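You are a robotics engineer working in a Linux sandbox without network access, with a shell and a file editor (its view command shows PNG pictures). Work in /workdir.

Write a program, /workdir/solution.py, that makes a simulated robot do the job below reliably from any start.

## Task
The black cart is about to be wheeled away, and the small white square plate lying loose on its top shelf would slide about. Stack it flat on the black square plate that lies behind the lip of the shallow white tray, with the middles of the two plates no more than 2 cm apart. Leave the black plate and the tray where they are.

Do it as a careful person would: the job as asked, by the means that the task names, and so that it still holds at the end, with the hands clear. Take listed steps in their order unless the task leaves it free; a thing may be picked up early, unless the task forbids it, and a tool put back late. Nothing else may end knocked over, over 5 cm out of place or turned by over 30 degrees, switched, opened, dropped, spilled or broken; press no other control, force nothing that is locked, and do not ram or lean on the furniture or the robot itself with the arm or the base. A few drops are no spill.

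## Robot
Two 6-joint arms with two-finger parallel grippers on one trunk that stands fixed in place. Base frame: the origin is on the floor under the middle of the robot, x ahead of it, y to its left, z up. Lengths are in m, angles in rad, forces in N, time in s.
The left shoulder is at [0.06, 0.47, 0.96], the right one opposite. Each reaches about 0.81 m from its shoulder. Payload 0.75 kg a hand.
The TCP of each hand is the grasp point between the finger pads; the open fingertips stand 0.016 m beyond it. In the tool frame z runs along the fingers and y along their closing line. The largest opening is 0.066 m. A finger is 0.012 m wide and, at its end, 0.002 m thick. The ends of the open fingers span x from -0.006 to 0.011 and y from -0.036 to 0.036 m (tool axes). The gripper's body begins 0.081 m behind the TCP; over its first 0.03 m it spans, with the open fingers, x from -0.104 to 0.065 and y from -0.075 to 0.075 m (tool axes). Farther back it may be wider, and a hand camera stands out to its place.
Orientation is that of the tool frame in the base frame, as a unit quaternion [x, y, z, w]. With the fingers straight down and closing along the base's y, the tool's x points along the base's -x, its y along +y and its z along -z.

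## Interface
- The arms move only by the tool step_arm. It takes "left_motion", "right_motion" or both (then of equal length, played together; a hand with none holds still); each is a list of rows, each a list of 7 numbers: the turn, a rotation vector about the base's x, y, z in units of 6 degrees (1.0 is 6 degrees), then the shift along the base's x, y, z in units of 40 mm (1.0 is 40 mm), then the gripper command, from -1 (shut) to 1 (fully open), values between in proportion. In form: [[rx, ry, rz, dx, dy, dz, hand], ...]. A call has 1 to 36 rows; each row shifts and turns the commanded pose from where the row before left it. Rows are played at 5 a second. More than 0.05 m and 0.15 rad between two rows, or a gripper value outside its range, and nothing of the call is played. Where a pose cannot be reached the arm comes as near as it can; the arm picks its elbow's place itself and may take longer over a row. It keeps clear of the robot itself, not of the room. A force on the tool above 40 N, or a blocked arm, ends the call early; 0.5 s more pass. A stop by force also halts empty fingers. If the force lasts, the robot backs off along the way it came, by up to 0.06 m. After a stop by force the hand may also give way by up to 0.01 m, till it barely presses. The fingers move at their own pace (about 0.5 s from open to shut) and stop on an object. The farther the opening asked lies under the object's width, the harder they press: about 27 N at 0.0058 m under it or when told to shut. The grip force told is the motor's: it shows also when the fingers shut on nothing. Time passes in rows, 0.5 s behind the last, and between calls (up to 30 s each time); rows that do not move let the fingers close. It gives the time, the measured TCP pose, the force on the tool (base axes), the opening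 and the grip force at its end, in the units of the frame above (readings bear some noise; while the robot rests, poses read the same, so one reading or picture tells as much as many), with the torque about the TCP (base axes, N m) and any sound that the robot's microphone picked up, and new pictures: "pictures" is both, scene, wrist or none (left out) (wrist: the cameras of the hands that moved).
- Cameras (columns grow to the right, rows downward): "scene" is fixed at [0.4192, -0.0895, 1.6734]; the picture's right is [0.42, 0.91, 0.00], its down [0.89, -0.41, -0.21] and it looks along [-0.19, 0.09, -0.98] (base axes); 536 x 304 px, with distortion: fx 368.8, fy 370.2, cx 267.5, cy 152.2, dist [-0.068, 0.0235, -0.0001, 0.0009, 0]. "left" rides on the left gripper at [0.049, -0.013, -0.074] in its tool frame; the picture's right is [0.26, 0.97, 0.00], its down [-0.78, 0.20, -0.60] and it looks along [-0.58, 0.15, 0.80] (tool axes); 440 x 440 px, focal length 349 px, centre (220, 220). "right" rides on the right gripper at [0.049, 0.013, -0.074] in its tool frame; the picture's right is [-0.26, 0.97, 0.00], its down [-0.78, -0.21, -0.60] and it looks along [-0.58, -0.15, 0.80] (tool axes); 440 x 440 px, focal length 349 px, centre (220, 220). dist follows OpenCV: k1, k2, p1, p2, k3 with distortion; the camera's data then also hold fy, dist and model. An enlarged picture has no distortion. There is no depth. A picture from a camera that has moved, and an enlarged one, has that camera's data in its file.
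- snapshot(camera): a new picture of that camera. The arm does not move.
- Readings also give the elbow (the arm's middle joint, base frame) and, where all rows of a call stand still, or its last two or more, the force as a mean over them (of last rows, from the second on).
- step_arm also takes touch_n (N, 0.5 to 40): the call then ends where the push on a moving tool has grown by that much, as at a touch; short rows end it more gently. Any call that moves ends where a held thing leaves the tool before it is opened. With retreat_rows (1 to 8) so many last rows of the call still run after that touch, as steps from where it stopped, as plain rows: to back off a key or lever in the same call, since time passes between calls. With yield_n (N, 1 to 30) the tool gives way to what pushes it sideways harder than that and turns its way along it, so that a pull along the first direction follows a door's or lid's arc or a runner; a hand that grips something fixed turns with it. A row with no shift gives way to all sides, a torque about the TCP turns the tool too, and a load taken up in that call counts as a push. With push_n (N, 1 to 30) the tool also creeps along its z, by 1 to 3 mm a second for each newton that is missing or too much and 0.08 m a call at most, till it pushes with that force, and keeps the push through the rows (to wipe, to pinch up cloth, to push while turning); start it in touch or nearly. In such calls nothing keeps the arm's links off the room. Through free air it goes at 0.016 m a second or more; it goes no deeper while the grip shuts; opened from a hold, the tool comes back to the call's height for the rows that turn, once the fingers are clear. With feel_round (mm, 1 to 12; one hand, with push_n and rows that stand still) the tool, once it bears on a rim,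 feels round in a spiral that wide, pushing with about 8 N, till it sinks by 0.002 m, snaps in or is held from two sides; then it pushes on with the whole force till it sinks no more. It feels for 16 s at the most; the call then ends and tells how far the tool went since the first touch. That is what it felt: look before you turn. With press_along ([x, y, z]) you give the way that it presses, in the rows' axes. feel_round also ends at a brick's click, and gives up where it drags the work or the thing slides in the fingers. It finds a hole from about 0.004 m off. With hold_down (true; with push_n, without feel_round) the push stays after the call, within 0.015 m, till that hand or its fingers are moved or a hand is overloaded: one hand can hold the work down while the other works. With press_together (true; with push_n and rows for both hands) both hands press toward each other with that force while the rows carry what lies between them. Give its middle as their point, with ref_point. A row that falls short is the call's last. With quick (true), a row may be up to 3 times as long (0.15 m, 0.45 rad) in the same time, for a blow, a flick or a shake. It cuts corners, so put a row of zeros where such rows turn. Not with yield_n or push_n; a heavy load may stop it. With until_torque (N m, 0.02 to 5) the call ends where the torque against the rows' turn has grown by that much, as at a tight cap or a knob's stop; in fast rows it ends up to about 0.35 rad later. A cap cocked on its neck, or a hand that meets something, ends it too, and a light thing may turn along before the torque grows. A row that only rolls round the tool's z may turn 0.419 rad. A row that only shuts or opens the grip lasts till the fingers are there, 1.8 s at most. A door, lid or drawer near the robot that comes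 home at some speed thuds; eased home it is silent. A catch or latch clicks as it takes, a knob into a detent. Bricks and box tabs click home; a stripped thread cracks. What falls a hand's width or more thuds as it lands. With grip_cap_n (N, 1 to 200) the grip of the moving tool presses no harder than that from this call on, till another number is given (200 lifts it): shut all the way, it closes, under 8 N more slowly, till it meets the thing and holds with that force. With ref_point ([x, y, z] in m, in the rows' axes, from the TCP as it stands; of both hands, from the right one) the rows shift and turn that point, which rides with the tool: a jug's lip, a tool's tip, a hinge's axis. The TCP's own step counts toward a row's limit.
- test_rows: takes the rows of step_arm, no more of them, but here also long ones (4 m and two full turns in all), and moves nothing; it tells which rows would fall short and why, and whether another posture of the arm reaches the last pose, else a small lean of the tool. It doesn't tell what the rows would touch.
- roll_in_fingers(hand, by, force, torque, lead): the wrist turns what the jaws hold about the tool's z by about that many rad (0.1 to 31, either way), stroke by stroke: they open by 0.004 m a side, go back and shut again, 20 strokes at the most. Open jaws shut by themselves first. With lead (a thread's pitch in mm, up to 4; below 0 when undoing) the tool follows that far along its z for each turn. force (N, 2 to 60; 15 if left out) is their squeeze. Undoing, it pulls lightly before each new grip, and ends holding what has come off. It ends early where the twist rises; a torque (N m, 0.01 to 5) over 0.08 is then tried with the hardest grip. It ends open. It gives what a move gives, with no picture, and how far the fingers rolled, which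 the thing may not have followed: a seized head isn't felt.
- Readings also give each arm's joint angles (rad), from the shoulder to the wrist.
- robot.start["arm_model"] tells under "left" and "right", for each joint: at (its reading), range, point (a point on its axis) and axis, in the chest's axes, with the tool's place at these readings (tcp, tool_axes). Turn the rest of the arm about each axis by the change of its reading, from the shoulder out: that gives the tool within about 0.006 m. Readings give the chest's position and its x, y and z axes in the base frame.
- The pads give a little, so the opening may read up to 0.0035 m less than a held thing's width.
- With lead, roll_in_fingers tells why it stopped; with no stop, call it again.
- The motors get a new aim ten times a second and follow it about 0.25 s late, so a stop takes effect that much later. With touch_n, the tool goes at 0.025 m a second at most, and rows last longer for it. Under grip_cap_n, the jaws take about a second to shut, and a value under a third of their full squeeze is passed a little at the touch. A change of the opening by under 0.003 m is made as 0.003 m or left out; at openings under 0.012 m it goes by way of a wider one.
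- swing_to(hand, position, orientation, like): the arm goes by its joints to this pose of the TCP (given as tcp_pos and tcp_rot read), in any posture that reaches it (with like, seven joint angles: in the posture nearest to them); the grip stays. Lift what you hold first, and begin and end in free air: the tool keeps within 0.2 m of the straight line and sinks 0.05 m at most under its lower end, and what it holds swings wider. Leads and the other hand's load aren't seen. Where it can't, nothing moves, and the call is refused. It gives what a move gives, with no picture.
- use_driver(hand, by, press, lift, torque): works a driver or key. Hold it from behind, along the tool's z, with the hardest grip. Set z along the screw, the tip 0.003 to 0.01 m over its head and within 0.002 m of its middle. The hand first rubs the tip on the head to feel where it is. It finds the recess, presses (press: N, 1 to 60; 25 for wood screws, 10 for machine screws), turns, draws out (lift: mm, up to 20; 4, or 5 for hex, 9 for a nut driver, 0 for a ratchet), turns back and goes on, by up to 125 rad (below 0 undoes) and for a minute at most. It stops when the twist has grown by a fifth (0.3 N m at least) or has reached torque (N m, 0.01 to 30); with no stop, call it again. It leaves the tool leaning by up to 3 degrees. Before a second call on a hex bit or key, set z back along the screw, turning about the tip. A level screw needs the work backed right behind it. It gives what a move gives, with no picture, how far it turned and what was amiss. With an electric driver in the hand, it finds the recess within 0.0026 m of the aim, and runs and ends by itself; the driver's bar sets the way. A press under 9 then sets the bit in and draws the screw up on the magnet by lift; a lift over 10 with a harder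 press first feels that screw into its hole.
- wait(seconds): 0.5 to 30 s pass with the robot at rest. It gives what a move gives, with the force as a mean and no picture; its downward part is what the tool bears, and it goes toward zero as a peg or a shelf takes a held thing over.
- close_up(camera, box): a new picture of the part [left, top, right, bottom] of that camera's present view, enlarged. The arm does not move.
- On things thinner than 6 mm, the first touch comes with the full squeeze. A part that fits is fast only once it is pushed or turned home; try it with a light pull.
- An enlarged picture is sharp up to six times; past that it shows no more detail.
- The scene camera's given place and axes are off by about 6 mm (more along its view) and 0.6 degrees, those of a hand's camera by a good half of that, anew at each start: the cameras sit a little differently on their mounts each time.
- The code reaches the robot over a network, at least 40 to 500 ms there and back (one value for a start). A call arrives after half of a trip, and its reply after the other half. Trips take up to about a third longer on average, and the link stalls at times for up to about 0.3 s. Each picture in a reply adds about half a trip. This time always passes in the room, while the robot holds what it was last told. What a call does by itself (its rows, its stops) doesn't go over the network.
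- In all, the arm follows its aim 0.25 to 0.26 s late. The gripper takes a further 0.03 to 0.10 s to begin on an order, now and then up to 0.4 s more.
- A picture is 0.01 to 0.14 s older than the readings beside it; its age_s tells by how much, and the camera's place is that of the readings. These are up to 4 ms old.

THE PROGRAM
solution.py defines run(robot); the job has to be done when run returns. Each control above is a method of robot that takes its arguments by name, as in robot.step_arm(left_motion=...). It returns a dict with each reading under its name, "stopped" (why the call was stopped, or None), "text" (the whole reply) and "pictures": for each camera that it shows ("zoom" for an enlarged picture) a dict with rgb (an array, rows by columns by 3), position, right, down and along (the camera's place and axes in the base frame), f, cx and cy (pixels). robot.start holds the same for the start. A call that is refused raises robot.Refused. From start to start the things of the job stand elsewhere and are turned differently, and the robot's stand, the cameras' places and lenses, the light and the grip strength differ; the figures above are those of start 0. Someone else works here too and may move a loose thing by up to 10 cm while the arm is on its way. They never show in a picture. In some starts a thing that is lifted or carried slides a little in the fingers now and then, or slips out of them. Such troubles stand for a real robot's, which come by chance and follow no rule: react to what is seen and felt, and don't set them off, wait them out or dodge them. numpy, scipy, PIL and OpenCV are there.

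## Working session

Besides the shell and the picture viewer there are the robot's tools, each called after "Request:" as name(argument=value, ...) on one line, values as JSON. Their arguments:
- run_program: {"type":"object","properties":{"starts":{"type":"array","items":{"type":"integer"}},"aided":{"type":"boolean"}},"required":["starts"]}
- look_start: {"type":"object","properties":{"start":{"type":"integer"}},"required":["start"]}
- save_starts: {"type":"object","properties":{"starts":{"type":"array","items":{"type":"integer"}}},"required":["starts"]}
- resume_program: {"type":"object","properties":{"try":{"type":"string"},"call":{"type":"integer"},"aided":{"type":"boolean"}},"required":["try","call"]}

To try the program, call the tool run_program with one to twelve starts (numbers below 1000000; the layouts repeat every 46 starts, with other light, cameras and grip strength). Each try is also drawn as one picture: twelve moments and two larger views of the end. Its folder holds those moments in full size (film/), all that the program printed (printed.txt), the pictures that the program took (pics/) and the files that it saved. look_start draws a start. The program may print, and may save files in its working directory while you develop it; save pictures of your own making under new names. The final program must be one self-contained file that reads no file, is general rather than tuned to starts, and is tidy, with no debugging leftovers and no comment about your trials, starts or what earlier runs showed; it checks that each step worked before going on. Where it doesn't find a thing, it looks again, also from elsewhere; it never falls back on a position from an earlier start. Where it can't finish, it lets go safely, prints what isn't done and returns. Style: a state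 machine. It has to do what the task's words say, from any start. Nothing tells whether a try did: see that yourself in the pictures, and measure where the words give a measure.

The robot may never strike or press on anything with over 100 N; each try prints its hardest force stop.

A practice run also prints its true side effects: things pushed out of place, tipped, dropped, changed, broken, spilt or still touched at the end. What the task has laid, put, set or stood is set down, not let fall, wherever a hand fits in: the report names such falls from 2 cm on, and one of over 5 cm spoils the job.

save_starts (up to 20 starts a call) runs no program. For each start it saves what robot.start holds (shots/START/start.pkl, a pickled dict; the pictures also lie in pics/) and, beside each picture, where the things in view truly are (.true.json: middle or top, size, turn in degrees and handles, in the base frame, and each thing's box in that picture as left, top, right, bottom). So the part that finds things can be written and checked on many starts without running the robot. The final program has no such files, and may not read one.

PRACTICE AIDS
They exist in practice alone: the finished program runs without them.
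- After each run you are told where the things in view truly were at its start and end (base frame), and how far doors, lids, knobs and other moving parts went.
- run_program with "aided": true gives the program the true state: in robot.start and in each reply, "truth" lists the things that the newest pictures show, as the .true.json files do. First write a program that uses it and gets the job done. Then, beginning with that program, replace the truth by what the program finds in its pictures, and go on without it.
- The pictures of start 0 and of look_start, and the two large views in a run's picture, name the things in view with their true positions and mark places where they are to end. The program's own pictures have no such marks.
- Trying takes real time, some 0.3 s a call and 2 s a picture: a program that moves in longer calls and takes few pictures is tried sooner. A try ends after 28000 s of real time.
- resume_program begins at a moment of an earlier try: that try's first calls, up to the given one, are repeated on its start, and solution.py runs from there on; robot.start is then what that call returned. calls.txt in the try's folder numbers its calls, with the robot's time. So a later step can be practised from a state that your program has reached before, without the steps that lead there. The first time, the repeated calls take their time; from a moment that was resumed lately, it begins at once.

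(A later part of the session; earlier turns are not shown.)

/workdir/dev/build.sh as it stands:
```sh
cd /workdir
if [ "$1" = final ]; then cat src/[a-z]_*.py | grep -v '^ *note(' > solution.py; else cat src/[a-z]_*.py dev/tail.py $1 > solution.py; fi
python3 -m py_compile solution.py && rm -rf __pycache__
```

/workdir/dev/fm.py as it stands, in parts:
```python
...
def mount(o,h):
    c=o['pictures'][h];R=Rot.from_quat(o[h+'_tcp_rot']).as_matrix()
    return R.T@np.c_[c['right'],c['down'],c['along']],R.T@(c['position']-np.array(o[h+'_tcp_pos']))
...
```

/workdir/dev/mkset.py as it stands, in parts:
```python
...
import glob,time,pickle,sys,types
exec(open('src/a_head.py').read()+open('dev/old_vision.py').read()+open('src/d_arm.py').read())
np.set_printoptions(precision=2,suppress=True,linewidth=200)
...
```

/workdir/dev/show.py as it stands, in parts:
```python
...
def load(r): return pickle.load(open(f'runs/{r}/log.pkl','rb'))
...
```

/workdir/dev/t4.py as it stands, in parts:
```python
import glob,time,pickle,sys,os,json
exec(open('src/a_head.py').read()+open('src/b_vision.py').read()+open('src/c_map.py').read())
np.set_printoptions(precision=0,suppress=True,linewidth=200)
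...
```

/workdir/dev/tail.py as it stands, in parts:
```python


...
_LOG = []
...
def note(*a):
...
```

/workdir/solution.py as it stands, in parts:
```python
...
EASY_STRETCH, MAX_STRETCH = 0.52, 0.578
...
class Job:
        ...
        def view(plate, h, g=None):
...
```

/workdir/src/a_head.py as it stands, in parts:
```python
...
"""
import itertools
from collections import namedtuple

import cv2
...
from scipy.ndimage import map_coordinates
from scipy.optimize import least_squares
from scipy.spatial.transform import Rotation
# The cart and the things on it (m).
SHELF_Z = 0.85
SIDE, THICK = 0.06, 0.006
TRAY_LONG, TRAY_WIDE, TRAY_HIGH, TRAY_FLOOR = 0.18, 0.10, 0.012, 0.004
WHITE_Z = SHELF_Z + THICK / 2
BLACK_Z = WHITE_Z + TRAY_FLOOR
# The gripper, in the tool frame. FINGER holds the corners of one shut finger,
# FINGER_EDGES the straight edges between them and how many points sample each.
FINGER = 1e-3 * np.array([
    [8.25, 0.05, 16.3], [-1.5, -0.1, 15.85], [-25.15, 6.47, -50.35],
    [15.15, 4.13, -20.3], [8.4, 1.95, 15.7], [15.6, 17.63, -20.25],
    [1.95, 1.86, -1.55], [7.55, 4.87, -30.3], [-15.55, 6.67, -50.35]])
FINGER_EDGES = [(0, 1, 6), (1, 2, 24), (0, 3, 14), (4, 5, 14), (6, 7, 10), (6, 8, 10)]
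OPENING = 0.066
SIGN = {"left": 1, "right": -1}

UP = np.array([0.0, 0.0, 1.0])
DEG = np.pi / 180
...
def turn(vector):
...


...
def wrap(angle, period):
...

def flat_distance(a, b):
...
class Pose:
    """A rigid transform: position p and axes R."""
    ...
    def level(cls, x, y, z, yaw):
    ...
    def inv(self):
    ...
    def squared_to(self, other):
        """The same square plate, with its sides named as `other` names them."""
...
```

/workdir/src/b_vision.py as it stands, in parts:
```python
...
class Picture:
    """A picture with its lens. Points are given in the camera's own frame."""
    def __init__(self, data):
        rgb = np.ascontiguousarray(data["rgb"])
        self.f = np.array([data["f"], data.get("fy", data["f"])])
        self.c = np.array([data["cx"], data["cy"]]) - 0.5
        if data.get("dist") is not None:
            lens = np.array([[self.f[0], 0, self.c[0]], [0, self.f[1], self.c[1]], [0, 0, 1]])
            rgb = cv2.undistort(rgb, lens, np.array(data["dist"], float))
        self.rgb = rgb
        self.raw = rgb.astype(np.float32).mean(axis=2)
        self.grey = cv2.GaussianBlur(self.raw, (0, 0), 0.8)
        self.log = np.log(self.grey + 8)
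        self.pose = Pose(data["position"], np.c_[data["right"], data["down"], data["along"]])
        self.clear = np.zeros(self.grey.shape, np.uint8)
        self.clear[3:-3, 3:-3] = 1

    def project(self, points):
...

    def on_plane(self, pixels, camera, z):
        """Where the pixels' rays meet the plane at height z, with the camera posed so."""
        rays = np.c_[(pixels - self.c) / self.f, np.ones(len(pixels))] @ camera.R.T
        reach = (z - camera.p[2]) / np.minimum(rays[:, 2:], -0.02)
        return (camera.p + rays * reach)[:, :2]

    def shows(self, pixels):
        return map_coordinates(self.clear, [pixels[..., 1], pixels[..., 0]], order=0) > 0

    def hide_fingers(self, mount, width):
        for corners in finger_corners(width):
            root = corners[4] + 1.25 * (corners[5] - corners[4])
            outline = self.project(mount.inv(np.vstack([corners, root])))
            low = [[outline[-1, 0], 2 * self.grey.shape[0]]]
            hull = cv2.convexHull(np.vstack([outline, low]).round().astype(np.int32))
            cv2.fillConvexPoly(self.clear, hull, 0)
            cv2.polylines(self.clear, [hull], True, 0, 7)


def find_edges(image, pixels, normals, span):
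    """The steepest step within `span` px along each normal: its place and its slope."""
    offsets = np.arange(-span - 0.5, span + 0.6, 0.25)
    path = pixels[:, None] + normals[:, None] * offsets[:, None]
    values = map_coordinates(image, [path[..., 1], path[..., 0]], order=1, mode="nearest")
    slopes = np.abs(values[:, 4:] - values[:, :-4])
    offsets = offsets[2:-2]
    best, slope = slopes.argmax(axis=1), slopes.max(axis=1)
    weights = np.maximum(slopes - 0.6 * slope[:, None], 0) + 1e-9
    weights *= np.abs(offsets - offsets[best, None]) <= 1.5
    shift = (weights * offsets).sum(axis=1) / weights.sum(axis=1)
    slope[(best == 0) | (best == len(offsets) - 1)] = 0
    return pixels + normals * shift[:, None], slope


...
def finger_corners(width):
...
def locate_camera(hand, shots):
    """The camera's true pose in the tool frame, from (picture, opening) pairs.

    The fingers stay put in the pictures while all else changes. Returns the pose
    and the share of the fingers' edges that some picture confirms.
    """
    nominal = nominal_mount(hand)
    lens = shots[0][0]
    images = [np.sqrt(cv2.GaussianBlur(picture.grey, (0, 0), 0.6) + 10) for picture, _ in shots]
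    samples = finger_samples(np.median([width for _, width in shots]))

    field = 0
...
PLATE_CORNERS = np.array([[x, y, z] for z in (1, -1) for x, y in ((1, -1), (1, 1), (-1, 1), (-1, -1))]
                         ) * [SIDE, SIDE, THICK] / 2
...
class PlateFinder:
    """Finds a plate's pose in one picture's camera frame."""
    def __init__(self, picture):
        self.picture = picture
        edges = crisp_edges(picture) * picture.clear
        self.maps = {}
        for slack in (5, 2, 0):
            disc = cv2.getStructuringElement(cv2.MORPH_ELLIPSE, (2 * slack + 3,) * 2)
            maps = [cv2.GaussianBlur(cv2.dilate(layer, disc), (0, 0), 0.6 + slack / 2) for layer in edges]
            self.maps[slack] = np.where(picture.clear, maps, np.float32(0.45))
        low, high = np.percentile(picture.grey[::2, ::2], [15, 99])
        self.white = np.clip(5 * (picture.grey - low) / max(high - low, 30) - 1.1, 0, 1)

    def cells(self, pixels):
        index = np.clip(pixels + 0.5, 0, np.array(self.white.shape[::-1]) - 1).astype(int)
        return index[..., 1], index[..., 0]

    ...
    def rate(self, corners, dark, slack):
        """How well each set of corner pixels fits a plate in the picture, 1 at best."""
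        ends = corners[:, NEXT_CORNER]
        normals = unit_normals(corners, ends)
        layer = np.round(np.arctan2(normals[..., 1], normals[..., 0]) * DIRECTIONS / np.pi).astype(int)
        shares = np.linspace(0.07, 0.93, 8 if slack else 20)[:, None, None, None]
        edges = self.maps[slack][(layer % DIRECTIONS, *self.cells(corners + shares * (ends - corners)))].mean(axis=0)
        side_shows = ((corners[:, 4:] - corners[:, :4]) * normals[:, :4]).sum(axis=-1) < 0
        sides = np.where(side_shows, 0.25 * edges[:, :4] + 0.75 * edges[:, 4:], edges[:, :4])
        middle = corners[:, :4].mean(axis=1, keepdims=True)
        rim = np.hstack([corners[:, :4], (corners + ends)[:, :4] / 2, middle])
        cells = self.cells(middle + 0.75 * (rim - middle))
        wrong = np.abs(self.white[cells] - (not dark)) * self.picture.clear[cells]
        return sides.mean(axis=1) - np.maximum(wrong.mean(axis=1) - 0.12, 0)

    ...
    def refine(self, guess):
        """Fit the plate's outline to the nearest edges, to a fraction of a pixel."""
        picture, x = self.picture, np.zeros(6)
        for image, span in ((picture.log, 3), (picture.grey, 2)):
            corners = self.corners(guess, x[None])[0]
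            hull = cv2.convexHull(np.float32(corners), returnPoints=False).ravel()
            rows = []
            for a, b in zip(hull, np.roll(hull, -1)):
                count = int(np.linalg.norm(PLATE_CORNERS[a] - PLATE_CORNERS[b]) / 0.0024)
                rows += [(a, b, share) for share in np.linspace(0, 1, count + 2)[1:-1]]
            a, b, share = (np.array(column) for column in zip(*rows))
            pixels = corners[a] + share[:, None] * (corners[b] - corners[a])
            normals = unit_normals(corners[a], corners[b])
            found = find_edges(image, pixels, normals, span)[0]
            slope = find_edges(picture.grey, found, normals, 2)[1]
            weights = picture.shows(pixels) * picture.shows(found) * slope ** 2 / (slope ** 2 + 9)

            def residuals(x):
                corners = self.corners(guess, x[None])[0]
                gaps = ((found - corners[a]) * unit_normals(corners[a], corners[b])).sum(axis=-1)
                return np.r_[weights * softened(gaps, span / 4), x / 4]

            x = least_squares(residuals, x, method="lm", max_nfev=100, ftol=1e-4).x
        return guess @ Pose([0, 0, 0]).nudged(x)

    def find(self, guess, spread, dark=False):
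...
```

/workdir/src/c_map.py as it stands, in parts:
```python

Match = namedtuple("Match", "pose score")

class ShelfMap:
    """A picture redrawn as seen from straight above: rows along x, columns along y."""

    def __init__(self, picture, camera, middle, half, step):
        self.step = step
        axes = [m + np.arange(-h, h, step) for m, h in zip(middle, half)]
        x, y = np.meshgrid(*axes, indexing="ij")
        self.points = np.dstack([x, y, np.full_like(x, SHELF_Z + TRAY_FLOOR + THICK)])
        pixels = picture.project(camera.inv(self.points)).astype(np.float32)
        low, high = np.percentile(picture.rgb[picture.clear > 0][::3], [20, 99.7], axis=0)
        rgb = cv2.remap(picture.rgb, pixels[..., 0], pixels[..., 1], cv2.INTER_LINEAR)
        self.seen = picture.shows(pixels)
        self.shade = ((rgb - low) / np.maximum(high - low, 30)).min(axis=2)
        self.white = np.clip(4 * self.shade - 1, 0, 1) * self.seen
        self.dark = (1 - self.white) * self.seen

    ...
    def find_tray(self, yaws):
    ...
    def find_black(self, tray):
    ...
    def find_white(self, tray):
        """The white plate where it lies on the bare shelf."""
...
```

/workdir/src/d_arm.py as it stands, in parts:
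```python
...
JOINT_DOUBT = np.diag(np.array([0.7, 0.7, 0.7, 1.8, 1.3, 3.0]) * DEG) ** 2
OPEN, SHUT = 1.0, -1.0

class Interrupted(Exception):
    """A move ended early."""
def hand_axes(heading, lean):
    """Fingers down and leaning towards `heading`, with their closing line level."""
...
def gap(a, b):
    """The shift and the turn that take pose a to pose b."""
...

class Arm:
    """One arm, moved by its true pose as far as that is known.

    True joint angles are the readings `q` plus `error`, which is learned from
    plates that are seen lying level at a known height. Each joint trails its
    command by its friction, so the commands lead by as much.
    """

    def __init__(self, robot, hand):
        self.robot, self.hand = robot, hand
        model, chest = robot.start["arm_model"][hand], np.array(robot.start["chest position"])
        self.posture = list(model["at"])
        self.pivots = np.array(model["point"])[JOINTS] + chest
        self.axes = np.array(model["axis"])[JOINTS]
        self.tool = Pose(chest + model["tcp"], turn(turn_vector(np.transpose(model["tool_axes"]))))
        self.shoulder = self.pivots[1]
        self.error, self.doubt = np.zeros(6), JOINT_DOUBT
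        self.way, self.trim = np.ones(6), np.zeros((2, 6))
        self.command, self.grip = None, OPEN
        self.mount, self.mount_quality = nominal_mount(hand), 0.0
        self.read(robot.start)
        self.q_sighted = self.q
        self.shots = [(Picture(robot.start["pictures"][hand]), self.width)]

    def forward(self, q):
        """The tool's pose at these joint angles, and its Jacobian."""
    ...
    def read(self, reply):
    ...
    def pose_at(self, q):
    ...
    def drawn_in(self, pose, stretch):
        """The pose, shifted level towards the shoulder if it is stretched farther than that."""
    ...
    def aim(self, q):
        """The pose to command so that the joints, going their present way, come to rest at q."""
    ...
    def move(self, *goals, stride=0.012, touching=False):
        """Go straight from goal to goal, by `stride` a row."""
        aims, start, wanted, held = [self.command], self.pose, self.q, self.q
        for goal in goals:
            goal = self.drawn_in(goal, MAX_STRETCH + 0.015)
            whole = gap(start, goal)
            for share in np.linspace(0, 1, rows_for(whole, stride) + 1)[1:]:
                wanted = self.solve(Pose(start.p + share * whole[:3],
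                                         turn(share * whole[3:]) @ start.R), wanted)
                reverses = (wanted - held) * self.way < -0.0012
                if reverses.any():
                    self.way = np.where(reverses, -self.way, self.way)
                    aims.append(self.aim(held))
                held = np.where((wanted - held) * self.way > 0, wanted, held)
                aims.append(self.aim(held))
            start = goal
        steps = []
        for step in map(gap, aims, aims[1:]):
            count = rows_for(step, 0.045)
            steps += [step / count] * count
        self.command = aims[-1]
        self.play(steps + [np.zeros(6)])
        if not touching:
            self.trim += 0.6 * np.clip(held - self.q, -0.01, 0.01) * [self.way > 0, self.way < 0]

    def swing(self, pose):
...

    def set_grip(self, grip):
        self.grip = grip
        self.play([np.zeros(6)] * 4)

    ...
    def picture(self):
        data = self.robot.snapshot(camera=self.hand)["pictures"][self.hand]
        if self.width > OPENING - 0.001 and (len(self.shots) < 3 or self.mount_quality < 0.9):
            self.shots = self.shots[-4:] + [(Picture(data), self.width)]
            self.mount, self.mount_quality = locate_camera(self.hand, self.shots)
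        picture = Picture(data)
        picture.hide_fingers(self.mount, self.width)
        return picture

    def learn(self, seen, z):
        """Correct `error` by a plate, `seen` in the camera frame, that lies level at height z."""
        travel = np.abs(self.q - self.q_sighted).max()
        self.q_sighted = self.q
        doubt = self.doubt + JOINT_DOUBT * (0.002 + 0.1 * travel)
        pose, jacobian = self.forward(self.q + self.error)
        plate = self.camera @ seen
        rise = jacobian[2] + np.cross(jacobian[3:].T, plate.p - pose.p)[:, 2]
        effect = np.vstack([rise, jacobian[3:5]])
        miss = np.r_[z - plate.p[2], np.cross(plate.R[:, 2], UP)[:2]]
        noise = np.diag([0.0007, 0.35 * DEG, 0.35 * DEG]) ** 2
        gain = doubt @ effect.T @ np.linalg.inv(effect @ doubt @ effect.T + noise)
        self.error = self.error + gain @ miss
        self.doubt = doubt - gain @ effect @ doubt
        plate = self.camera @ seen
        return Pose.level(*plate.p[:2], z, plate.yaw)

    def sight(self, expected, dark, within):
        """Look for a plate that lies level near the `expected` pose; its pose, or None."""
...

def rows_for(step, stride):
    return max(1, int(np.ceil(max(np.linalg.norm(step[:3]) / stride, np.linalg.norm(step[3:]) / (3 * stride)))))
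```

View /workdir/dev/w.png

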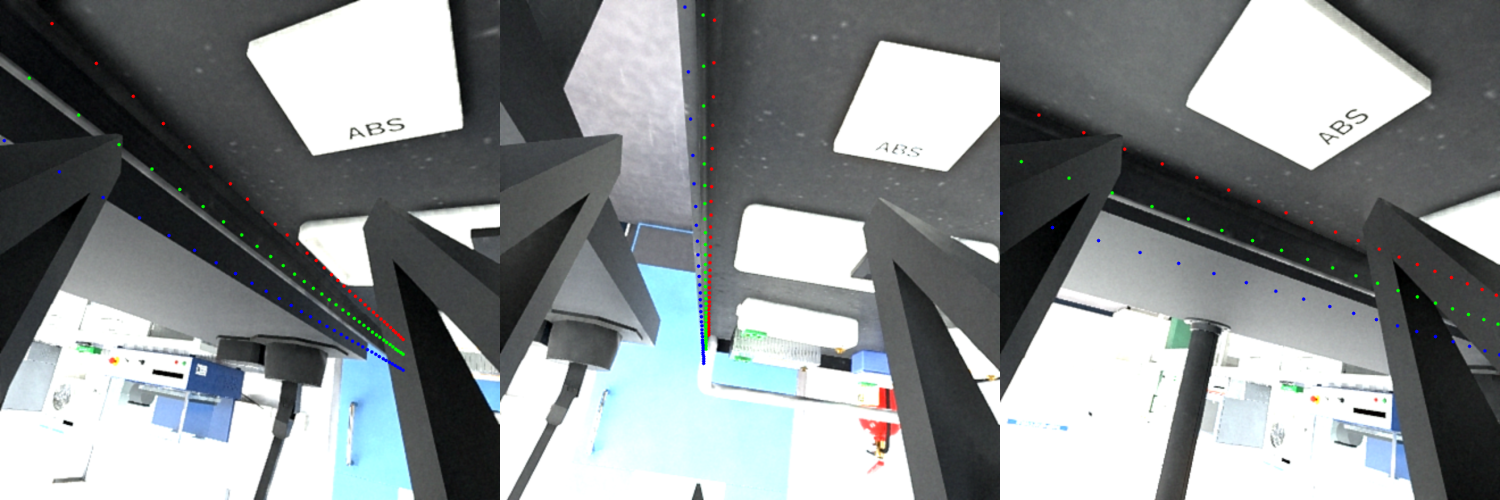

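```bash
cd /workdir && python3 - <<'E'
import re
s=open('src/a_head.py').read()
s=s.replace("import itertools\nfrom collections import namedtuple\n","import enum\nimport itertools\nfrom collections import Counter, namedtuple\n")
s=s.replace("import least_squares","import least_squares, linprog")
s=s.replace("TRAY_LONG, TRAY_WIDE, TRAY_HIGH, TRAY_FLOOR = 0.18, 0.10, 0.012, 0.004","TRAY_LONG, TRAY_WIDE, TRAY_HIGH = 0.18, 0.10, 0.012\nTRAY_FLOOR, TRAY_LIP = 0.004, 0.004")
s=s.replace("SHELF_Z = 0.85\n","SHELF_Z, RIM_HIGH = 0.85, 0.025\n")
s=s.replace("OPENING = 0.066\n","""TIP = FINGER[:2].mean(axis=0)
BODY = np.array(list(itertools.product([-0.104, 0.065], [-0.075, 0.075], [-0.081])))
OPENING = 0.066
""").replace("""and how many points sample each.
""","""and how many points sample each,
# BODY the front corners of the gripper's housing.
""")
open('src/a_head.py','w').write(s)

s=open('src/b_vision.py').read()
a=s.index("    def on_plane");b=s.index("def find_edges")
s=s[:a]+'''    def shows(self, pixels):
        return map_coordinates(self.clear, [pixels[..., 1], pixels[..., 0]], order=0) > 0

    def silhouette(self, pixels, grown=0):
        """The mask of these pixels' hull, grown or shrunk by so many pixels."""
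        mask = np.zeros_like(self.clear)
        hull = cv2.convexHull(pixels.round().astype(np.int32))
        cv2.fillConvexPoly(mask, hull, 1)
        cv2.polylines(mask, [hull], True, int(grown >= 0), 2 * abs(grown) + 1)
        return mask > 0

    def hide_fingers(self, mount, width):
        for corners in finger_corners(width):
            root = corners[4] + 1.25 * (corners[5] - corners[4])
            outline = self.project(mount.inv(np.vstack([corners, root])))
            low = [[outline[-1, 0], 2 * self.grey.shape[0]]]
            self.clear[self.silhouette(np.vstack([outline, low]), 3)] = 0


'''+s[b:]
s=s.replace("""        low, high = np.percentile(picture.grey[::2, ::2], [15, 99])
        self.white = np.clip(5 * (picture.grey - low) / max(high - low, 30) - 1.1, 0, 1)
""","").replace("self.white.shape","self.picture.grey.shape").replace("self.white[cells]","self.picture.white[cells]")
s=s.replace("""        self.log = np.log(self.grey + 8)
""","""        low, high = np.percentile(self.grey[::2, ::2], [15, 99])
        self.white = np.clip(5 * (self.grey - low) / max(high - low, 30) - 1.1, 0, 1)
""").replace("(picture.log, 3)","(np.log(picture.grey + 8), 3)")
s+='''

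def black_shows(picture, black, held):
    """Whether the black plate peeps out from under the held one where it should (camera frame)."""
    corners = picture.project(black(PLATE_CORNERS))
    free = (picture.clear > 0) & ~picture.silhouette(picture.project(held(PLATE_CORNERS)), 4)
    inside = picture.white[free & picture.silhouette(corners, -4)]
    around = picture.white[free & picture.silhouette(corners, 30) & ~picture.silhouette(corners, 12)]
    note("peep", inside.size, inside.mean(), around.size, around.mean())
    return (inside.size < 500 or inside.mean() < 0.5) and (around.size < 500 or around.mean() > 0.5)
'''
open('src/b_vision.py','w').write(s)

s=open('src/c_map.py').read()
s=s.replace("picture, camera, middle","picture, middle").replace("camera.inv(self.points)","picture.pose.inv(self.points)")
s+='''
    def bare_black(self, tray):
        """How much of a black plate's area shows inside the tray."""
        black = (self.shade < 0.2) | ~self.seen
        inner = self.inside(tray, TRAY_LONG - 0.016, TRAY_WIDE - 0.016)
        return float((black & inner).sum() * (self.step / SIDE) ** 2)


def find_white_on_tray(picture, tray):
    """The white plate where it lies in the tray or on its lip, as a level pose, or None."""
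    finder, camera = PlateFinder(picture), picture.pose
    guesses = [tray @ Pose([x, y, TRAY_HIGH]) for x in (-0.07, 0, 0.07) for y in (-0.044, 0.044)]
    fit = max((finder.find(camera.inv @ guess, [36, 45, 8, 12, 12, 45]) for guess in guesses),
              key=lambda fit: fit.score)
    note("on tray", fit.score)
    if fit.score < 0.83:
        return None
    ray = camera.R @ fit.pose.p
    middle = camera.p + ray * (BLACK_Z + THICK - camera.p[2]) / ray[2]
    return Pose.level(*middle, (camera @ fit.pose).yaw)


class Layout(namedtuple("Layout", "tray black")):
    """The poses of the tray and of the black plate in it."""

    def shifted(self, by):
        return Layout(self.tray.shifted(by), self.black.shifted(by))

    def depth_in_tray(self, points):
        local = np.abs(self.tray.inv(points))
        return np.minimum(TRAY_LONG / 2 - local[:, 0], TRAY_WIDE / 2 - local[:, 1])

    def ground(self, points):
        """The height of what lies under each point."""
        depth = self.depth_in_tray(points)
        on_black = np.abs(self.black.inv(points)[:, :2]).max(axis=1) < SIDE / 2
        return SHELF_Z + np.select([on_black, depth > TRAY_LIP, depth > 0],
                                   [TRAY_FLOOR + THICK, TRAY_FLOOR, TRAY_HIGH], 0.0)

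    def clear_of_tray(self, plate, margin):
        return self.depth_in_tray(plate(FOOTPRINT)).max() < -margin

    def settle(self, plate):
        """How a plate comes to rest when it is lowered from this level pose."""
        plane = np.c_[FOOTPRINT[:, :2], np.ones(len(FOOTPRINT))]
        dx, dy, z = linprog([0, 0, 1], A_ub=-plane, b_ub=-self.ground(plate(FOOTPRINT)),
                            bounds=(None, None)).x
        return Pose([*plate.p[:2], z + THICK / 2], plate.R @ turn([dy, -dx, 0]))

    def is_stacked(self, plate):
        return flat_distance(plate.p, self.black.p) < 0.012 and plate.tilt < 1 * DEG
'''
s=s.replace('Match = namedtuple','FOOTPRINT = np.mgrid[-1:1:25j, -1:1:25j, 0:1].reshape(3, -1).T * SIDE / 2\n\nMatch = namedtuple',1)
s=s.replace("\n\nFOOTPRINT","\n\n# ------------------------------------------------------------------ layout\n\nFOOTPRINT",1)
open('src/c_map.py','w').write(s)

s=open('src/d_arm.py').read()
a=s.index("    def learn(");b=s.index("def rows_for")
s=s[:a]+'''    def sight(self, expected, level, dark=False):
        """Look for a plate near the `expected` pose. Returns its pose, or None.

        A plate that is known to lie `level` at the expected height corrects the arm.
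        """
        finder, tilt = PlateFinder(self.picture()), 6 if level else 14
        fit = finder.find(self.camera.inv @ expected, [30, 30, 15, tilt, tilt, 12], dark)
        note("sight", dark, fit.score, gap(expected, self.camera @ fit.pose) / np.repeat([.001, DEG], 3), self.mount_quality)
        if fit.score < 0.78 or (level and not self.learn(fit.pose, expected.p[2])):
            return None
        plate = self.camera @ fit.pose
        return Pose.level(*plate.p[:2], expected.p[2], plate.yaw) if level else plate

    def learn(self, seen, z):
        """A Kalman step on `error` from a level plate at height z. False if that is implausible."""
        travel = np.abs(self.q - self.q_sighted).max()
        doubt = self.doubt + JOINT_DOUBT * (0.002 + 0.1 * travel)
        pose, jacobian = self.forward(self.q + self.error)
        plate = self.camera @ seen
        rise = jacobian[2] + np.cross(jacobian[3:].T, plate.p - pose.p)[:, 2]
        effect = np.vstack([rise, jacobian[3:5]])
        miss = np.r_[z - plate.p[2], np.cross(plate.R[:, 2], UP)[:2]]
        weight = np.linalg.inv(effect @ doubt @ effect.T + SIGHTING_DOUBT)
        if miss @ weight @ miss > 50:
            note("implausible", miss @ weight @ miss)
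            return False
        gain = doubt @ effect.T @ weight
        self.error, self.doubt = self.error + gain @ miss, doubt - gain @ effect @ doubt
        self.q_sighted = self.q
        return True

    def remember(self, pose):
        """Keep a nearby pose by the joint readings, so that it outlasts changes of `error`."""
        self.mark = self.q, self.pose.inv @ pose

    def recall(self):
        q, pose = self.mark
        return self.pose_at(q) @ pose
'''
s=s.replace('class Arm:','''def rows_for(step, stride):
    """The rows that a shift and turn take at `stride` m, or three times as many rad, a row."""
    length = max(np.linalg.norm(step[:3]), np.linalg.norm(step[3:]) / 3)
    return max(1, int(np.ceil(length / stride)))


class Arm:''')
s=s.replace("OPEN, SHUT =","SIGHTING_DOUBT = np.diag([0.0007, 0.35 * DEG, 0.35 * DEG]) ** 2\nEASY_STRETCH, MAX_STRETCH = 0.52, 0.582\nOPEN, SHUT =")
s=s.replace("self.command, self.grip = None, OPEN","self.command, self.grip, self.mark = None, OPEN, None").replace("len(self.shots) < 3","len(self.shots) < 4")
s=s.replace('''    def set_grip(''','''    def park(self, spot=PARKING[0]):
        """Rise clear of the cart, open the fingers and leave the scene camera's view."""
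        parked = Pose(np.multiply(spot, [1, SIGN[self.hand], 1]), hand_axes(0, 0))
        if self.pose.p[2] < SHELF_Z + 0.06:
            self.move(self.pose.shifted(0.025 * UP), stride=0.006)
        self.grip = OPEN
        if self.pose.p[2] < TRAVEL_Z - 0.03:
            high = self.pose.shifted((TRAVEL_Z - self.pose.p[2]) * UP)
            self.move(self.drawn_in(high, EASY_STRETCH + 0.02), stride=0.025)
        if self.command is None or flat_distance(self.pose.p, parked.p) > 0.05:
            self.swing(parked)
        self.doubt = JOINT_DOUBT

    def set_grip(''').replace("OPEN, SHUT =","TRAVEL_Z = SHELF_Z + 0.17\nPARKING = [(0.33, 0.55, 1.12), (0.22, 0.26, 1.12)]\nOPEN, SHUT =")
open('src/d_arm.py','w').write(s)
E
cat > src/e_plan.py <<'E'


# ---------------------------------------------------------------- planning

LEANS = np.array([-15, 0, 10, 20, 26, 32, 36, 40, 45]) * DEG
SETBACKS = (0.0, 0.008, 0.015)
SKEWS = np.array([0, -10, 10, -18, 18]) * DEG
TIP_GAP = 0.0007
LOWEST_BODY = SHELF_Z + RIM_HIGH + 0.01
FINGER_ROOM = 1e-3 * np.array(list(itertools.product(
    [-1.5, 8.25], [-39, -36, -33, 33, 36, 39], [16])))

# `grasp` is the tool's pose in the plate's frame. `plate` and `goal` are that
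# frame before and after the move, and `stacks` tells whether this ends the job.
Plan = namedtuple("Plan", "effort arm grasp plate goal stacks")
NO_PLAN = Plan(np.inf, None, None, None, None, False)


def easiest(plans):
    return min(plans, key=lambda plan: plan.effort, default=NO_PLAN)


def grasp_pose(lean, setback):
    """A grasp with the tips just over the plate's underside, `setback` behind its middle."""
    axes = hand_axes(0, lean)
    tips = FINGER[:2] @ axes.T
    return Pose([-setback - tips[:, 0].mean(), 0, TIP_GAP - THICK / 2 - tips[:, 2].min()], axes)


def raised(plate, grasp, height):
    return plate @ grasp.shifted(height * UP)


def viewpoint(plate, grasp, height):
    """A pose above the grasp, set back so that the plate stays in the hand camera's view."""
    lean = np.arcsin(grasp.R[0, 2])
    return plate @ grasp.shifted([-height * np.tan(20 * DEG + 0.6 * lean), 0, height])


def approach_side(arm, plate):
    return arm.hand, round(plate.yaw / (np.pi / 4))


def facings(arm, plate, skews=(0,)):
    """The plate's frames that face away from the shoulder, also skewed, each with its effort."""
    outward = np.arctan2(*(plate.p - arm.shoulder)[1::-1])
    for quarter, skew in itertools.product(range(4), skews):
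        frame = plate @ Pose.level(0, 0, 0, quarter * np.pi / 2 + skew)
        aside = abs(wrap(frame.yaw - outward, 2 * np.pi))
        if aside < 90 * DEG:
            yield frame, 0.2 * aside ** 2 + (skew / (20 * DEG)) ** 2


def pose_effort(arm, pose):
    """Near full stretch, friction reads as a force that stops the arm; a low housing meets the rim."""
    stretch, headroom = arm.stretch(pose), pose(BODY)[:, 2].min() - LOWEST_BODY
    if stretch > MAX_STRETCH or headroom < 0:
        return np.inf
    return (max(stretch - EASY_STRETCH, 0) / 0.035) ** 3 + 2 * np.exp(-headroom / 0.012)


def plan_transfer(arm, layout, plate, goal, stacks, misses):
    """The easiest way for this arm to take the plate to the goal in one grip."""
    starts = [(frame, effort + 3 * misses[approach_side(arm, frame)])
              for frame, effort in facings(arm, plate)]
    ends = list(facings(arm, goal, SKEWS if stacks else (0,)))
    plans = []
    for lean, setback in itertools.product(LEANS, SETBACKS):
        grasp = grasp_pose(lean, setback)
        awkward = 0.3 * abs(lean) + (setback / 0.016) ** 2
        puts = [(end, effort + pose_effort(arm, end @ grasp)) for end, effort in ends]
        for start, pick in starts:
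            room = (start @ grasp)(FINGER_ROOM)
            in_the_way = max((layout.ground(room) - room[:, 2]).max(), 0)
            pick += awkward + pose_effort(arm, start @ grasp) + in_the_way / 0.002
            plans += [Plan(pick + put + 0.3 * abs(wrap(end.yaw - start.yaw, 2 * np.pi)),
                           arm, grasp, start, end, stacks) for end, put in puts]
    return easiest(plans)


def plan_job(arms, stackers, layout, plate, misses):
    """The next move: onto the stack by one of `stackers`, or first turned on the shelf.

    A hand leans only along a side of the plate. So a far plate comes within
    reach of one arm once the other has turned a side towards it.
    """
    top = layout.black.shifted(THICK * UP)

    def stack_from(spot):
        return easiest(plan_transfer(arm, layout, spot, top, True, misses) for arm in stackers)

    best = stack_from(plate)
    extra_grip = 2.5
    for share, yaw in itertools.product((0, 0.12, 0.24), np.arange(0, 90, 15) * DEG):
        spot = Pose.level(*(plate.p + share * (layout.tray.p - plate.p))[:2], WHITE_Z, yaw)
        if best.effort > extra_grip and layout.clear_of_tray(spot, 0.015):
            first = easiest(plan_transfer(arm, layout, plate, spot, False, misses) for arm in arms)
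            effort = first.effort + extra_grip + stack_from(spot).effort
            best = easiest([best, first._replace(effort=effort)])
    return best
E
cat > src/f_job.py <<'E'


# --------------------------------------------------------------------- job

WORKSPACE = (0.55, -0.05), (0.4, 0.7)
CARRY_Z = SHELF_Z + TRAY_HIGH + 0.019
MAX_SURVEYS, MAX_STOPS = 12, 10

State = enum.Enum("State", "SURVEY PLAN SIGHT_GOAL SIGHT_PLATE DESCEND GRIP LIFT "
                           "CARRY LOWER RELEASE RECOVER GIVE_UP END")


class Job:
    """The state machine. Each state has a method of its name that returns the next state."""

    def __init__(self, robot):
        self.robot = robot
        self.arms = [Arm(robot, hand) for hand in SIGN]
        self.layout = self.white = None
        self.black_is_free = self.white_is_level = False
        self.arm = self.grasp = self.origin = self.goal = None
        self.stacks = False
        self.sighted, self.misses = set(), Counter()
        self.surveys = self.stops = self.returns = 0
        self.trouble = None

    def run(self):
        state = State.SURVEY
        while state is not State.END:
            note(state.name)
            try:
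                state = getattr(self, state.name.lower())()
            except (Interrupted, self.robot.Refused) as stop:
                note("stop", stop)
                self.trouble = f"a move was stopped ({stop})"
                state = State.RECOVER

    def setback(self, trouble, state=State.SURVEY):
        note("SETBACK", trouble)
        self.trouble = trouble
        return state

    # Looking at the whole shelf

    def views(self):
        """Pictures of the shelf with their camera's name: from above first, then from the hands."""
        for spot in PARKING:
            for arm in sorted(self.arms, key=lambda arm: arm is not self.arm):
                arm.park(spot)
            yield "scene", Picture(self.robot.snapshot(camera="scene")["pictures"]["scene"])
        for arm, inward in itertools.product(self.arms, (40, 15, 60)):
            heading = -SIGN[arm.hand] * inward * DEG
            place = arm.shoulder + turn(heading * UP) @ [0.4, 0, 0.11]
            self.travel(arm, Pose(place, hand_axes(heading, -10 * DEG)))
            yield arm.hand, arm.picture()

    def scene_close_up(self, picture, tray):
        around = tray.p + list(itertools.product([-0.12, 0.12], [-0.12, 0.12], [0]))
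        pixels = np.clip(picture.project(picture.pose.inv(around)), 0, picture.grey.shape[::-1])
        box = np.r_[pixels.min(axis=0), pixels.max(axis=0)].astype(int).tolist()
        return Picture(self.robot.close_up(camera="scene", box=box)["pictures"]["zoom"])

    def read_tray(self, camera, picture, shelf):
        """Update the layout if the picture shows the tray. Returns a close view of it, or None."""
        tray = shelf.find_tray(np.arange(-90, 90, 4) * DEG)
        note("tray", camera, tray.score)
        if tray.score < 0.55:
            return None
        if camera == "scene":
            picture = self.scene_close_up(picture, tray.pose)
        shelf = ShelfMap(picture, tray.pose.p, (0.14, 0.14), 0.0015)
        tray = shelf.find_tray(tray.pose.yaw + np.arange(-4, 5) * DEG).pose
        black = shelf.find_black(tray)
        self.bare_black = shelf.bare_black(tray)
        note("black", black.score, self.bare_black)
        self.black_is_free = black.score > 0.65 and self.bare_black > 0.85
        if self.black_is_free:
            self.layout = Layout(tray, black.pose)
        elif self.layout:
            before = self.layout.tray
            tray = Pose.level(*tray.p, before.yaw + wrap(tray.yaw - before.yaw, np.pi))
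            self.layout = Layout(tray, tray @ before.inv @ self.layout.black)
        return picture if self.layout else None

    def survey(self):
        self.surveys += 1
        self.sighted.clear()
        shelves, tray_view = [], None
        for camera, picture in self.views():
            shelves.append(ShelfMap(picture, *WORKSPACE, 0.003))
            tray_view = self.read_tray(camera, picture, shelves[-1]) or tray_view
            if tray_view is None:
                continue
            match = max((shelf.find_white(self.layout.tray) for shelf in shelves),
                        key=lambda match: match.score)
            note("white", match.score)
            white = match.pose if match.score > 0.7 else find_white_on_tray(tray_view, self.layout.tray)
            if white is None:
                if self.bare_black < 0.15:
                    return State.END
                continue
            self.white = self.layout.settle(white)
            self.white_is_level = self.layout.clear_of_tray(white, 0.006)
            note("white at", 1e3 * (self.white.p - self.layout.black.p), self.white.tilt / DEG, self.white_is_level)
            if self.bare_black < 0.35 and self.layout.is_stacked(self.white):
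                return State.END
            return State.PLAN if self.surveys < MAX_SURVEYS else State.GIVE_UP
        return self.setback("the tray or a plate is nowhere to be seen", State.GIVE_UP)

    def plan(self):
        stackers = [arm for arm in self.arms if self.black_is_free or arm.mark]
        plan = plan_job(self.arms, stackers, self.layout, self.white, self.misses)
        if np.isinf(plan.effort):
            return self.setback("a plate is out of reach", State.GIVE_UP)
        _, self.arm, self.grasp, self.white, self.goal, self.stacks = plan
        note("plan", plan.effort, self.arm.hand, self.stacks, "lean", 180 - self.grasp.tilt / DEG, "back", -1e3 * self.grasp(TIP)[0], self.white.yaw / DEG, self.goal.yaw / DEG, self.arm.stretch(self.white @ self.grasp), self.arm.stretch(self.goal @ self.grasp))
        if self.stacks and (self.arm, "black") not in self.sighted:
            return State.SIGHT_GOAL
        return State.DESCEND if (self.arm, "white") in self.sighted else State.SIGHT_PLATE

    # Looking from the hand

    def travel(self, arm, pose):
        """Bring the empty hand to a pose over the shelf, with the other one out of its way."""
        for other in self.arms:
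            if other is not arm:
                other.park()
        if flat_distance(arm.pose.p, pose.p) > 0.25 or arm.pose.p[2] > TRAVEL_Z:
            ends = [end.shifted(max(TRAVEL_Z - end.p[2], 0) * UP) for end in (arm.pose, pose)]
            arm.move(*(arm.drawn_in(end, EASY_STRETCH + 0.02) for end in ends), stride=0.04)
        arm.move(pose, stride=0.025)

    def sight_goal(self):
        """Fix the black plate's place while the hand is still empty and hides nothing."""
        arm, black = self.arm, self.layout.black.squared_to(self.goal)
        skew = Pose.level(0, 0, 0, self.goal.yaw - black.yaw)
        if self.white_is_level or not arm.mark:
            for height in (0.056, 0.025):
                self.travel(arm, viewpoint(black @ skew, self.grasp, height))
                black = arm.sight(black, level=True, dark=True)
                if black is None:
                    self.misses[approach_side(arm, self.white)] += 0.5
                    return self.setback("the hand camera does not find the black plate")
            arm.remember(black)
            arm.move(viewpoint(black @ skew, self.grasp, 0.056))
            shift = black.p - self.layout.black.p
            self.layout, self.white = self.layout.shifted(shift), self.white.shifted(shift)
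        self.sighted.add((arm, "black"))
        return State.PLAN

    def sight_plate(self):
        self.travel(self.arm, viewpoint(self.white, self.grasp, 0.06))
        white = self.arm.sight(self.white, self.white_is_level)
        if white is None:
            self.misses[approach_side(self.arm, self.white)] += 0.1
            return self.setback("the hand camera does not find the white plate")
        if not self.sighted or not self.white_is_level:
            self.layout = self.layout.shifted((white.p - self.white.p) * [1, 1, 0])
        self.white = white
        self.sighted.add((self.arm, "white"))
        return State.PLAN

    # Picking up

    def offset_from(self, plate):
        """How the fingertips stand off their grasp of a plate posed so: shift and turn in its axes."""
        target, pose = plate @ self.grasp, self.arm.pose
        return (pose(TIP) - target(TIP)) @ plate.R, gap(target, pose)[3:] @ plate.R

    def descend(self):
        """Line the fingers up just above the plate, then lower them on both sides of it."""
        arm = self.arm
        if np.linalg.norm(self.offset_from(self.white)[1]) > 15 * DEG or arm.pose.p[2] > TRAVEL_Z:
            self.travel(arm, viewpoint(self.white, self.grasp, 0.06))
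        arm.move(viewpoint(self.white, self.grasp, 0.022))
        for _ in range(14):
            white = arm.sight(self.white, self.white_is_level)
            if white is None:
                break
            self.white = white
            (along, across, height), twist = self.offset_from(white)
            note("servo", 1e3 * np.array([along, across, height]), twist / DEG)
            lined_up = (abs(along) < 0.004 and abs(across) < 0.0014
                        and (np.abs(twist) < np.array([1, 3, 2]) * DEG).all())
            straddles = height < THICK - 0.0015 and abs(across) < 0.0035 and abs(along) < 0.008
            if straddles and height < 0.001:
                return State.GRIP
            if straddles:
                arm.move(arm.pose.shifted(-(height + 0.001) * UP), stride=0.002, touching=True)
            elif lined_up and height < 0.016:
                arm.move(raised(white, self.grasp, -0.0005), stride=0.004, touching=True)
            elif height < THICK + 0.002:
                arm.move(arm.pose.shifted(0.012 * UP), stride=0.005)
            else:
                arm.move(raised(white, self.grasp, 0.012), stride=0.005)
        self.misses[approach_side(arm, self.white)] += 1
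        return self.setback("the fingers do not get down beside the white plate")

    def grip(self):
        self.arm.set_grip(SHUT)
        note("width", self.arm.width)
        if not self.arm.holding:
            self.arm.set_grip(OPEN)
            self.misses[approach_side(self.arm, self.white)] += 0.5
            return self.setback("the fingers close on nothing")
        self.origin = self.white
        self.grasp = self.white.inv @ self.arm.pose
        if self.stacks:
            black = self.layout.black
            self.goal = self.arm.recall().squared_to(black) @ black.inv @ self.goal
        return State.LIFT

    def check_grasp(self):
        """See how the plate sits in the fingers now. Returns the picture."""
        arm, picture = self.arm, self.arm.picture()
        if not arm.holding:
            raise Interrupted("the white plate left the fingers")
        finder, expected = PlateFinder(picture), arm.mount.inv @ self.grasp.inv
        for spread in ([8, 4, 4, 3, 8, 3], [22, 4, 12, 4, 35, 4]):
            fit = finder.find(expected, spread)
            note("grasp", fit.score, gap(Pose([0, 0, 0]), expected.inv @ fit.pose) / np.repeat([.001, DEG], 3))
            if fit.score > 0.72:
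                self.grasp = (arm.mount @ fit.pose).inv
                break
        return picture

    def holding_at(self, plate):
        """The tool's pose that holds the plate so, or as nearly level as the housing allows.

        A plate that droops then pivots flat in the fingers as it is set down.
        """
        pose = plate @ self.grasp
        upright = Pose(TIP, turn([0, DEG * np.sign(self.grasp.R[0, 2]), 0])) @ Pose(-TIP)
        for _ in range(45):
            if pose(BODY)[:, 2].min() > LOWEST_BODY - 0.004:
                break
            pose = pose @ upright
        return pose

    def carried_over(self, plate):
        return self.holding_at(Pose.level(*plate.p[:2], CARRY_Z, plate.yaw))

    def lift(self):
        self.arm.move(self.carried_over(self.arm.pose @ self.grasp.inv), stride=0.007)
        self.check_grasp()
        return State.CARRY

    # Putting down

    def carry(self):
        arm = self.arm
        arm.move(self.carried_over(arm.pose @ self.grasp.inv), self.carried_over(self.goal), stride=0.015)
        picture = self.check_grasp()
        black = arm.camera.inv @ self.goal.shifted(-THICK * UP)
        if self.stacks and self.returns < 2 and not black_shows(picture, black, arm.mount.inv @ self.grasp.inv):
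            self.returns += 1
            self.goal, self.stacks = self.origin, False
            return self.setback("the black plate has been moved", State.CARRY)
        return State.LOWER

    def lower(self):
        """Go down until the hand stays behind its aim, so that the plate is borne."""
        for height in (0.008, -0.003, -0.006, -0.009, -0.012):
            self.arm.move(self.holding_at(self.goal).shifted(height * UP), stride=0.004, touching=height < 0)
            reached = self.offset_from(self.goal)[0][2]
            note("lower", height, 1e3 * self.offset_from(self.goal)[0], self.offset_from(self.goal)[1] / DEG)
            if height + 0.002 < reached < 0.003:
                break
        if reached > 0.012:
            raise Interrupted("the white plate does not come down")
        return State.RELEASE

    def release(self):
        self.arm.move(self.arm.pose, touching=True)
        self.arm.set_grip(OPEN)
        if self.arm.width < OPENING - 0.002:
            self.arm.set_grip(OPEN)
        note("released", 1e3 * self.offset_from(self.goal)[0])
        self.trouble = "the white plate does not stay on the black one"
        return State.SURVEY

    # Trouble

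    def recover(self):
        self.stops += 1
        if self.stops > MAX_STOPS:
            return State.GIVE_UP
        return State.LIFT if self.arm and self.arm.holding else State.SURVEY

    def give_up(self):
        for arm in sorted(self.arms, key=lambda arm: arm is not self.arm):
            for action in (self.let_go, Arm.park):
                try:
                    action(arm)
                except (Interrupted, self.robot.Refused) as stop:
                    print(f"The {arm.hand} arm was stopped: {stop}")
        print(f"Not done: the white plate is not stacked on the black one, as {self.trouble}.")
        return State.END

    def let_go(self, arm):
        """Set a held plate down on whatever lies under it."""
        if arm.holding:
            plate = arm.pose @ self.grasp.inv
            resting = self.layout.settle(Pose.level(*plate.p, plate.yaw))
            try:
                arm.move(self.holding_at(resting).shifted(-0.003 * UP), stride=0.004, touching=True)
            finally:
                arm.set_grip(OPEN)


def run(robot):
    Job(robot).run()
E
python3 - <<'E'
s=open('/workdir/src/d_arm.py').read()
s=s.replace('''by `stride` a row."""
''','''by `stride` a row."""
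        if self.command is None:
            self.swing(self.aim(self.q))
''')
open('/workdir/src/d_arm.py','w').write(s)
E
cat > dev/t5.py <<'E'
import glob,time,pickle,sys,os,json,types
exec(''.join(open(f).read() for f in sorted(glob.glob('src/[a-e]_*.py'))))
for i in range(43):
    st=pickle.load(open(f'shots/{i}/start.pkl','rb'));th=json.load(open(f'shots/{i}/pics/000_scene.true.json'))['things']
    r=types.SimpleNamespace(start=st);arms=[Arm(r,h) for h in SIGN]
    w,b,t=[Pose.level(*t['centre'],t['yaw']*DEG) for t in th[:3]]
    for k in range(3):
        t0=time.time();p=plan_job(arms,arms,Layout(t,b),w,Counter())
        if np.isinf(p.effort):print(i,w.p,'none');break
        if p.effort>.9 or k:print(i,w.p[:2].round(3),'%.2f %s lean %.0f back %.0f head %.0f %.0f  d %.3f %.3f'%(p.effort,p.arm.hand,180-p.grasp.tilt/DEG,-1e3*p.grasp(TIP)[0],p.plate.yaw/DEG,p.goal.yaw/DEG,p.arm.stretch(p.plate@p.grasp),p.arm.stretch(p.goal@p.grasp)),'%.2fs'%(time.time()-t0),p.stacks)
        if p.stacks:break
        w=p.goal
E
python3 dev/t5.py; sh dev/build.sh
```

```text
4 [0.511 0.02 ] 6.22 right lean 40 back 15 head 90 82  d 0.567 0.528 0.41s True
7 [0.4   0.104] 2.27 left lean 36 back 8 head -90 -78  d 0.418 0.541 0.02s True
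8 [0.564 0.02 ] 14.70 left lean 40 back 15 head 0 -45  d 0.575 0.542 0.41s False
8 [0.566 0.002] 3.73 right lean 40 back 8 head 45 12  d 0.551 0.527 0.31s True
10 [0.376 0.07 ] 1.13 right lean 32 back 0 head 90 92  d 0.538 0.478 0.02s True
13 [0.522 0.02 ] 7.96 right lean 40 back 15 head 90 2  d 0.576 0.503 0.41s True
15 [ 0.513 -0.03 ] 2.33 right lean 36 back 8 head 0 2  d 0.549 0.481 0.02s True
16 [0.481 0.02 ] 3.12 right lean 36 back 8 head 90 92  d 0.557 0.533 0.41s True
19 [0.366 0.07 ] 1.03 right lean 32 back 0 head 90 92  d 0.532 0.470 0.02s True
21 [0.533 0.07 ] 8.34 left lean 32 back 8 head 0 -45  d 0.539 0.533 0.40s False
21 [0.538 0.034] 3.99 right lean 40 back 8 head 45 12  d 0.554 0.535 0.17s True
25 [0.493 0.02 ] 4.25 right lean 40 back 8 head 90 92  d 0.558 0.538 0.40s True
26 [0.439 0.02 ] 1.30 right lean 32 back 0 head 90 92  d 0.541 0.504 0.02s True
33 [0.569 0.07 ] 14.11 left lean 36 back 8 head 0 -45  d 0.554 0.547 0.41s False
33 [0.574 0.034] 7.91 right lean 40 back 15 head 45 20  d 0.572 0.548 0.17s True
36 [0.4   0.047] 1.11 right lean 32 back 0 head 90 92  d 0.535 0.485 0.02s True
37 [0.503 0.07 ] 6.22 left lean 26 back 8 head 0 -45  d 0.535 0.533 0.41s False
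37 [0.508 0.034] 2.48 right lean 36 back 8 head 45 12  d 0.547 0.525 0.01s True
38 [0.508 0.07 ] 6.53 left lean 26 back 8 head 0 -45  d 0.538 0.536 0.41s False
38 [0.513 0.034] 2.69 right lean 36 back 8 head 45 12  d 0.550 0.529 0.17s True
39 [0.473 0.02 ] 2.57 right lean 36 back 8 head 90 92  d 0.551 0.525 0.40s True
```

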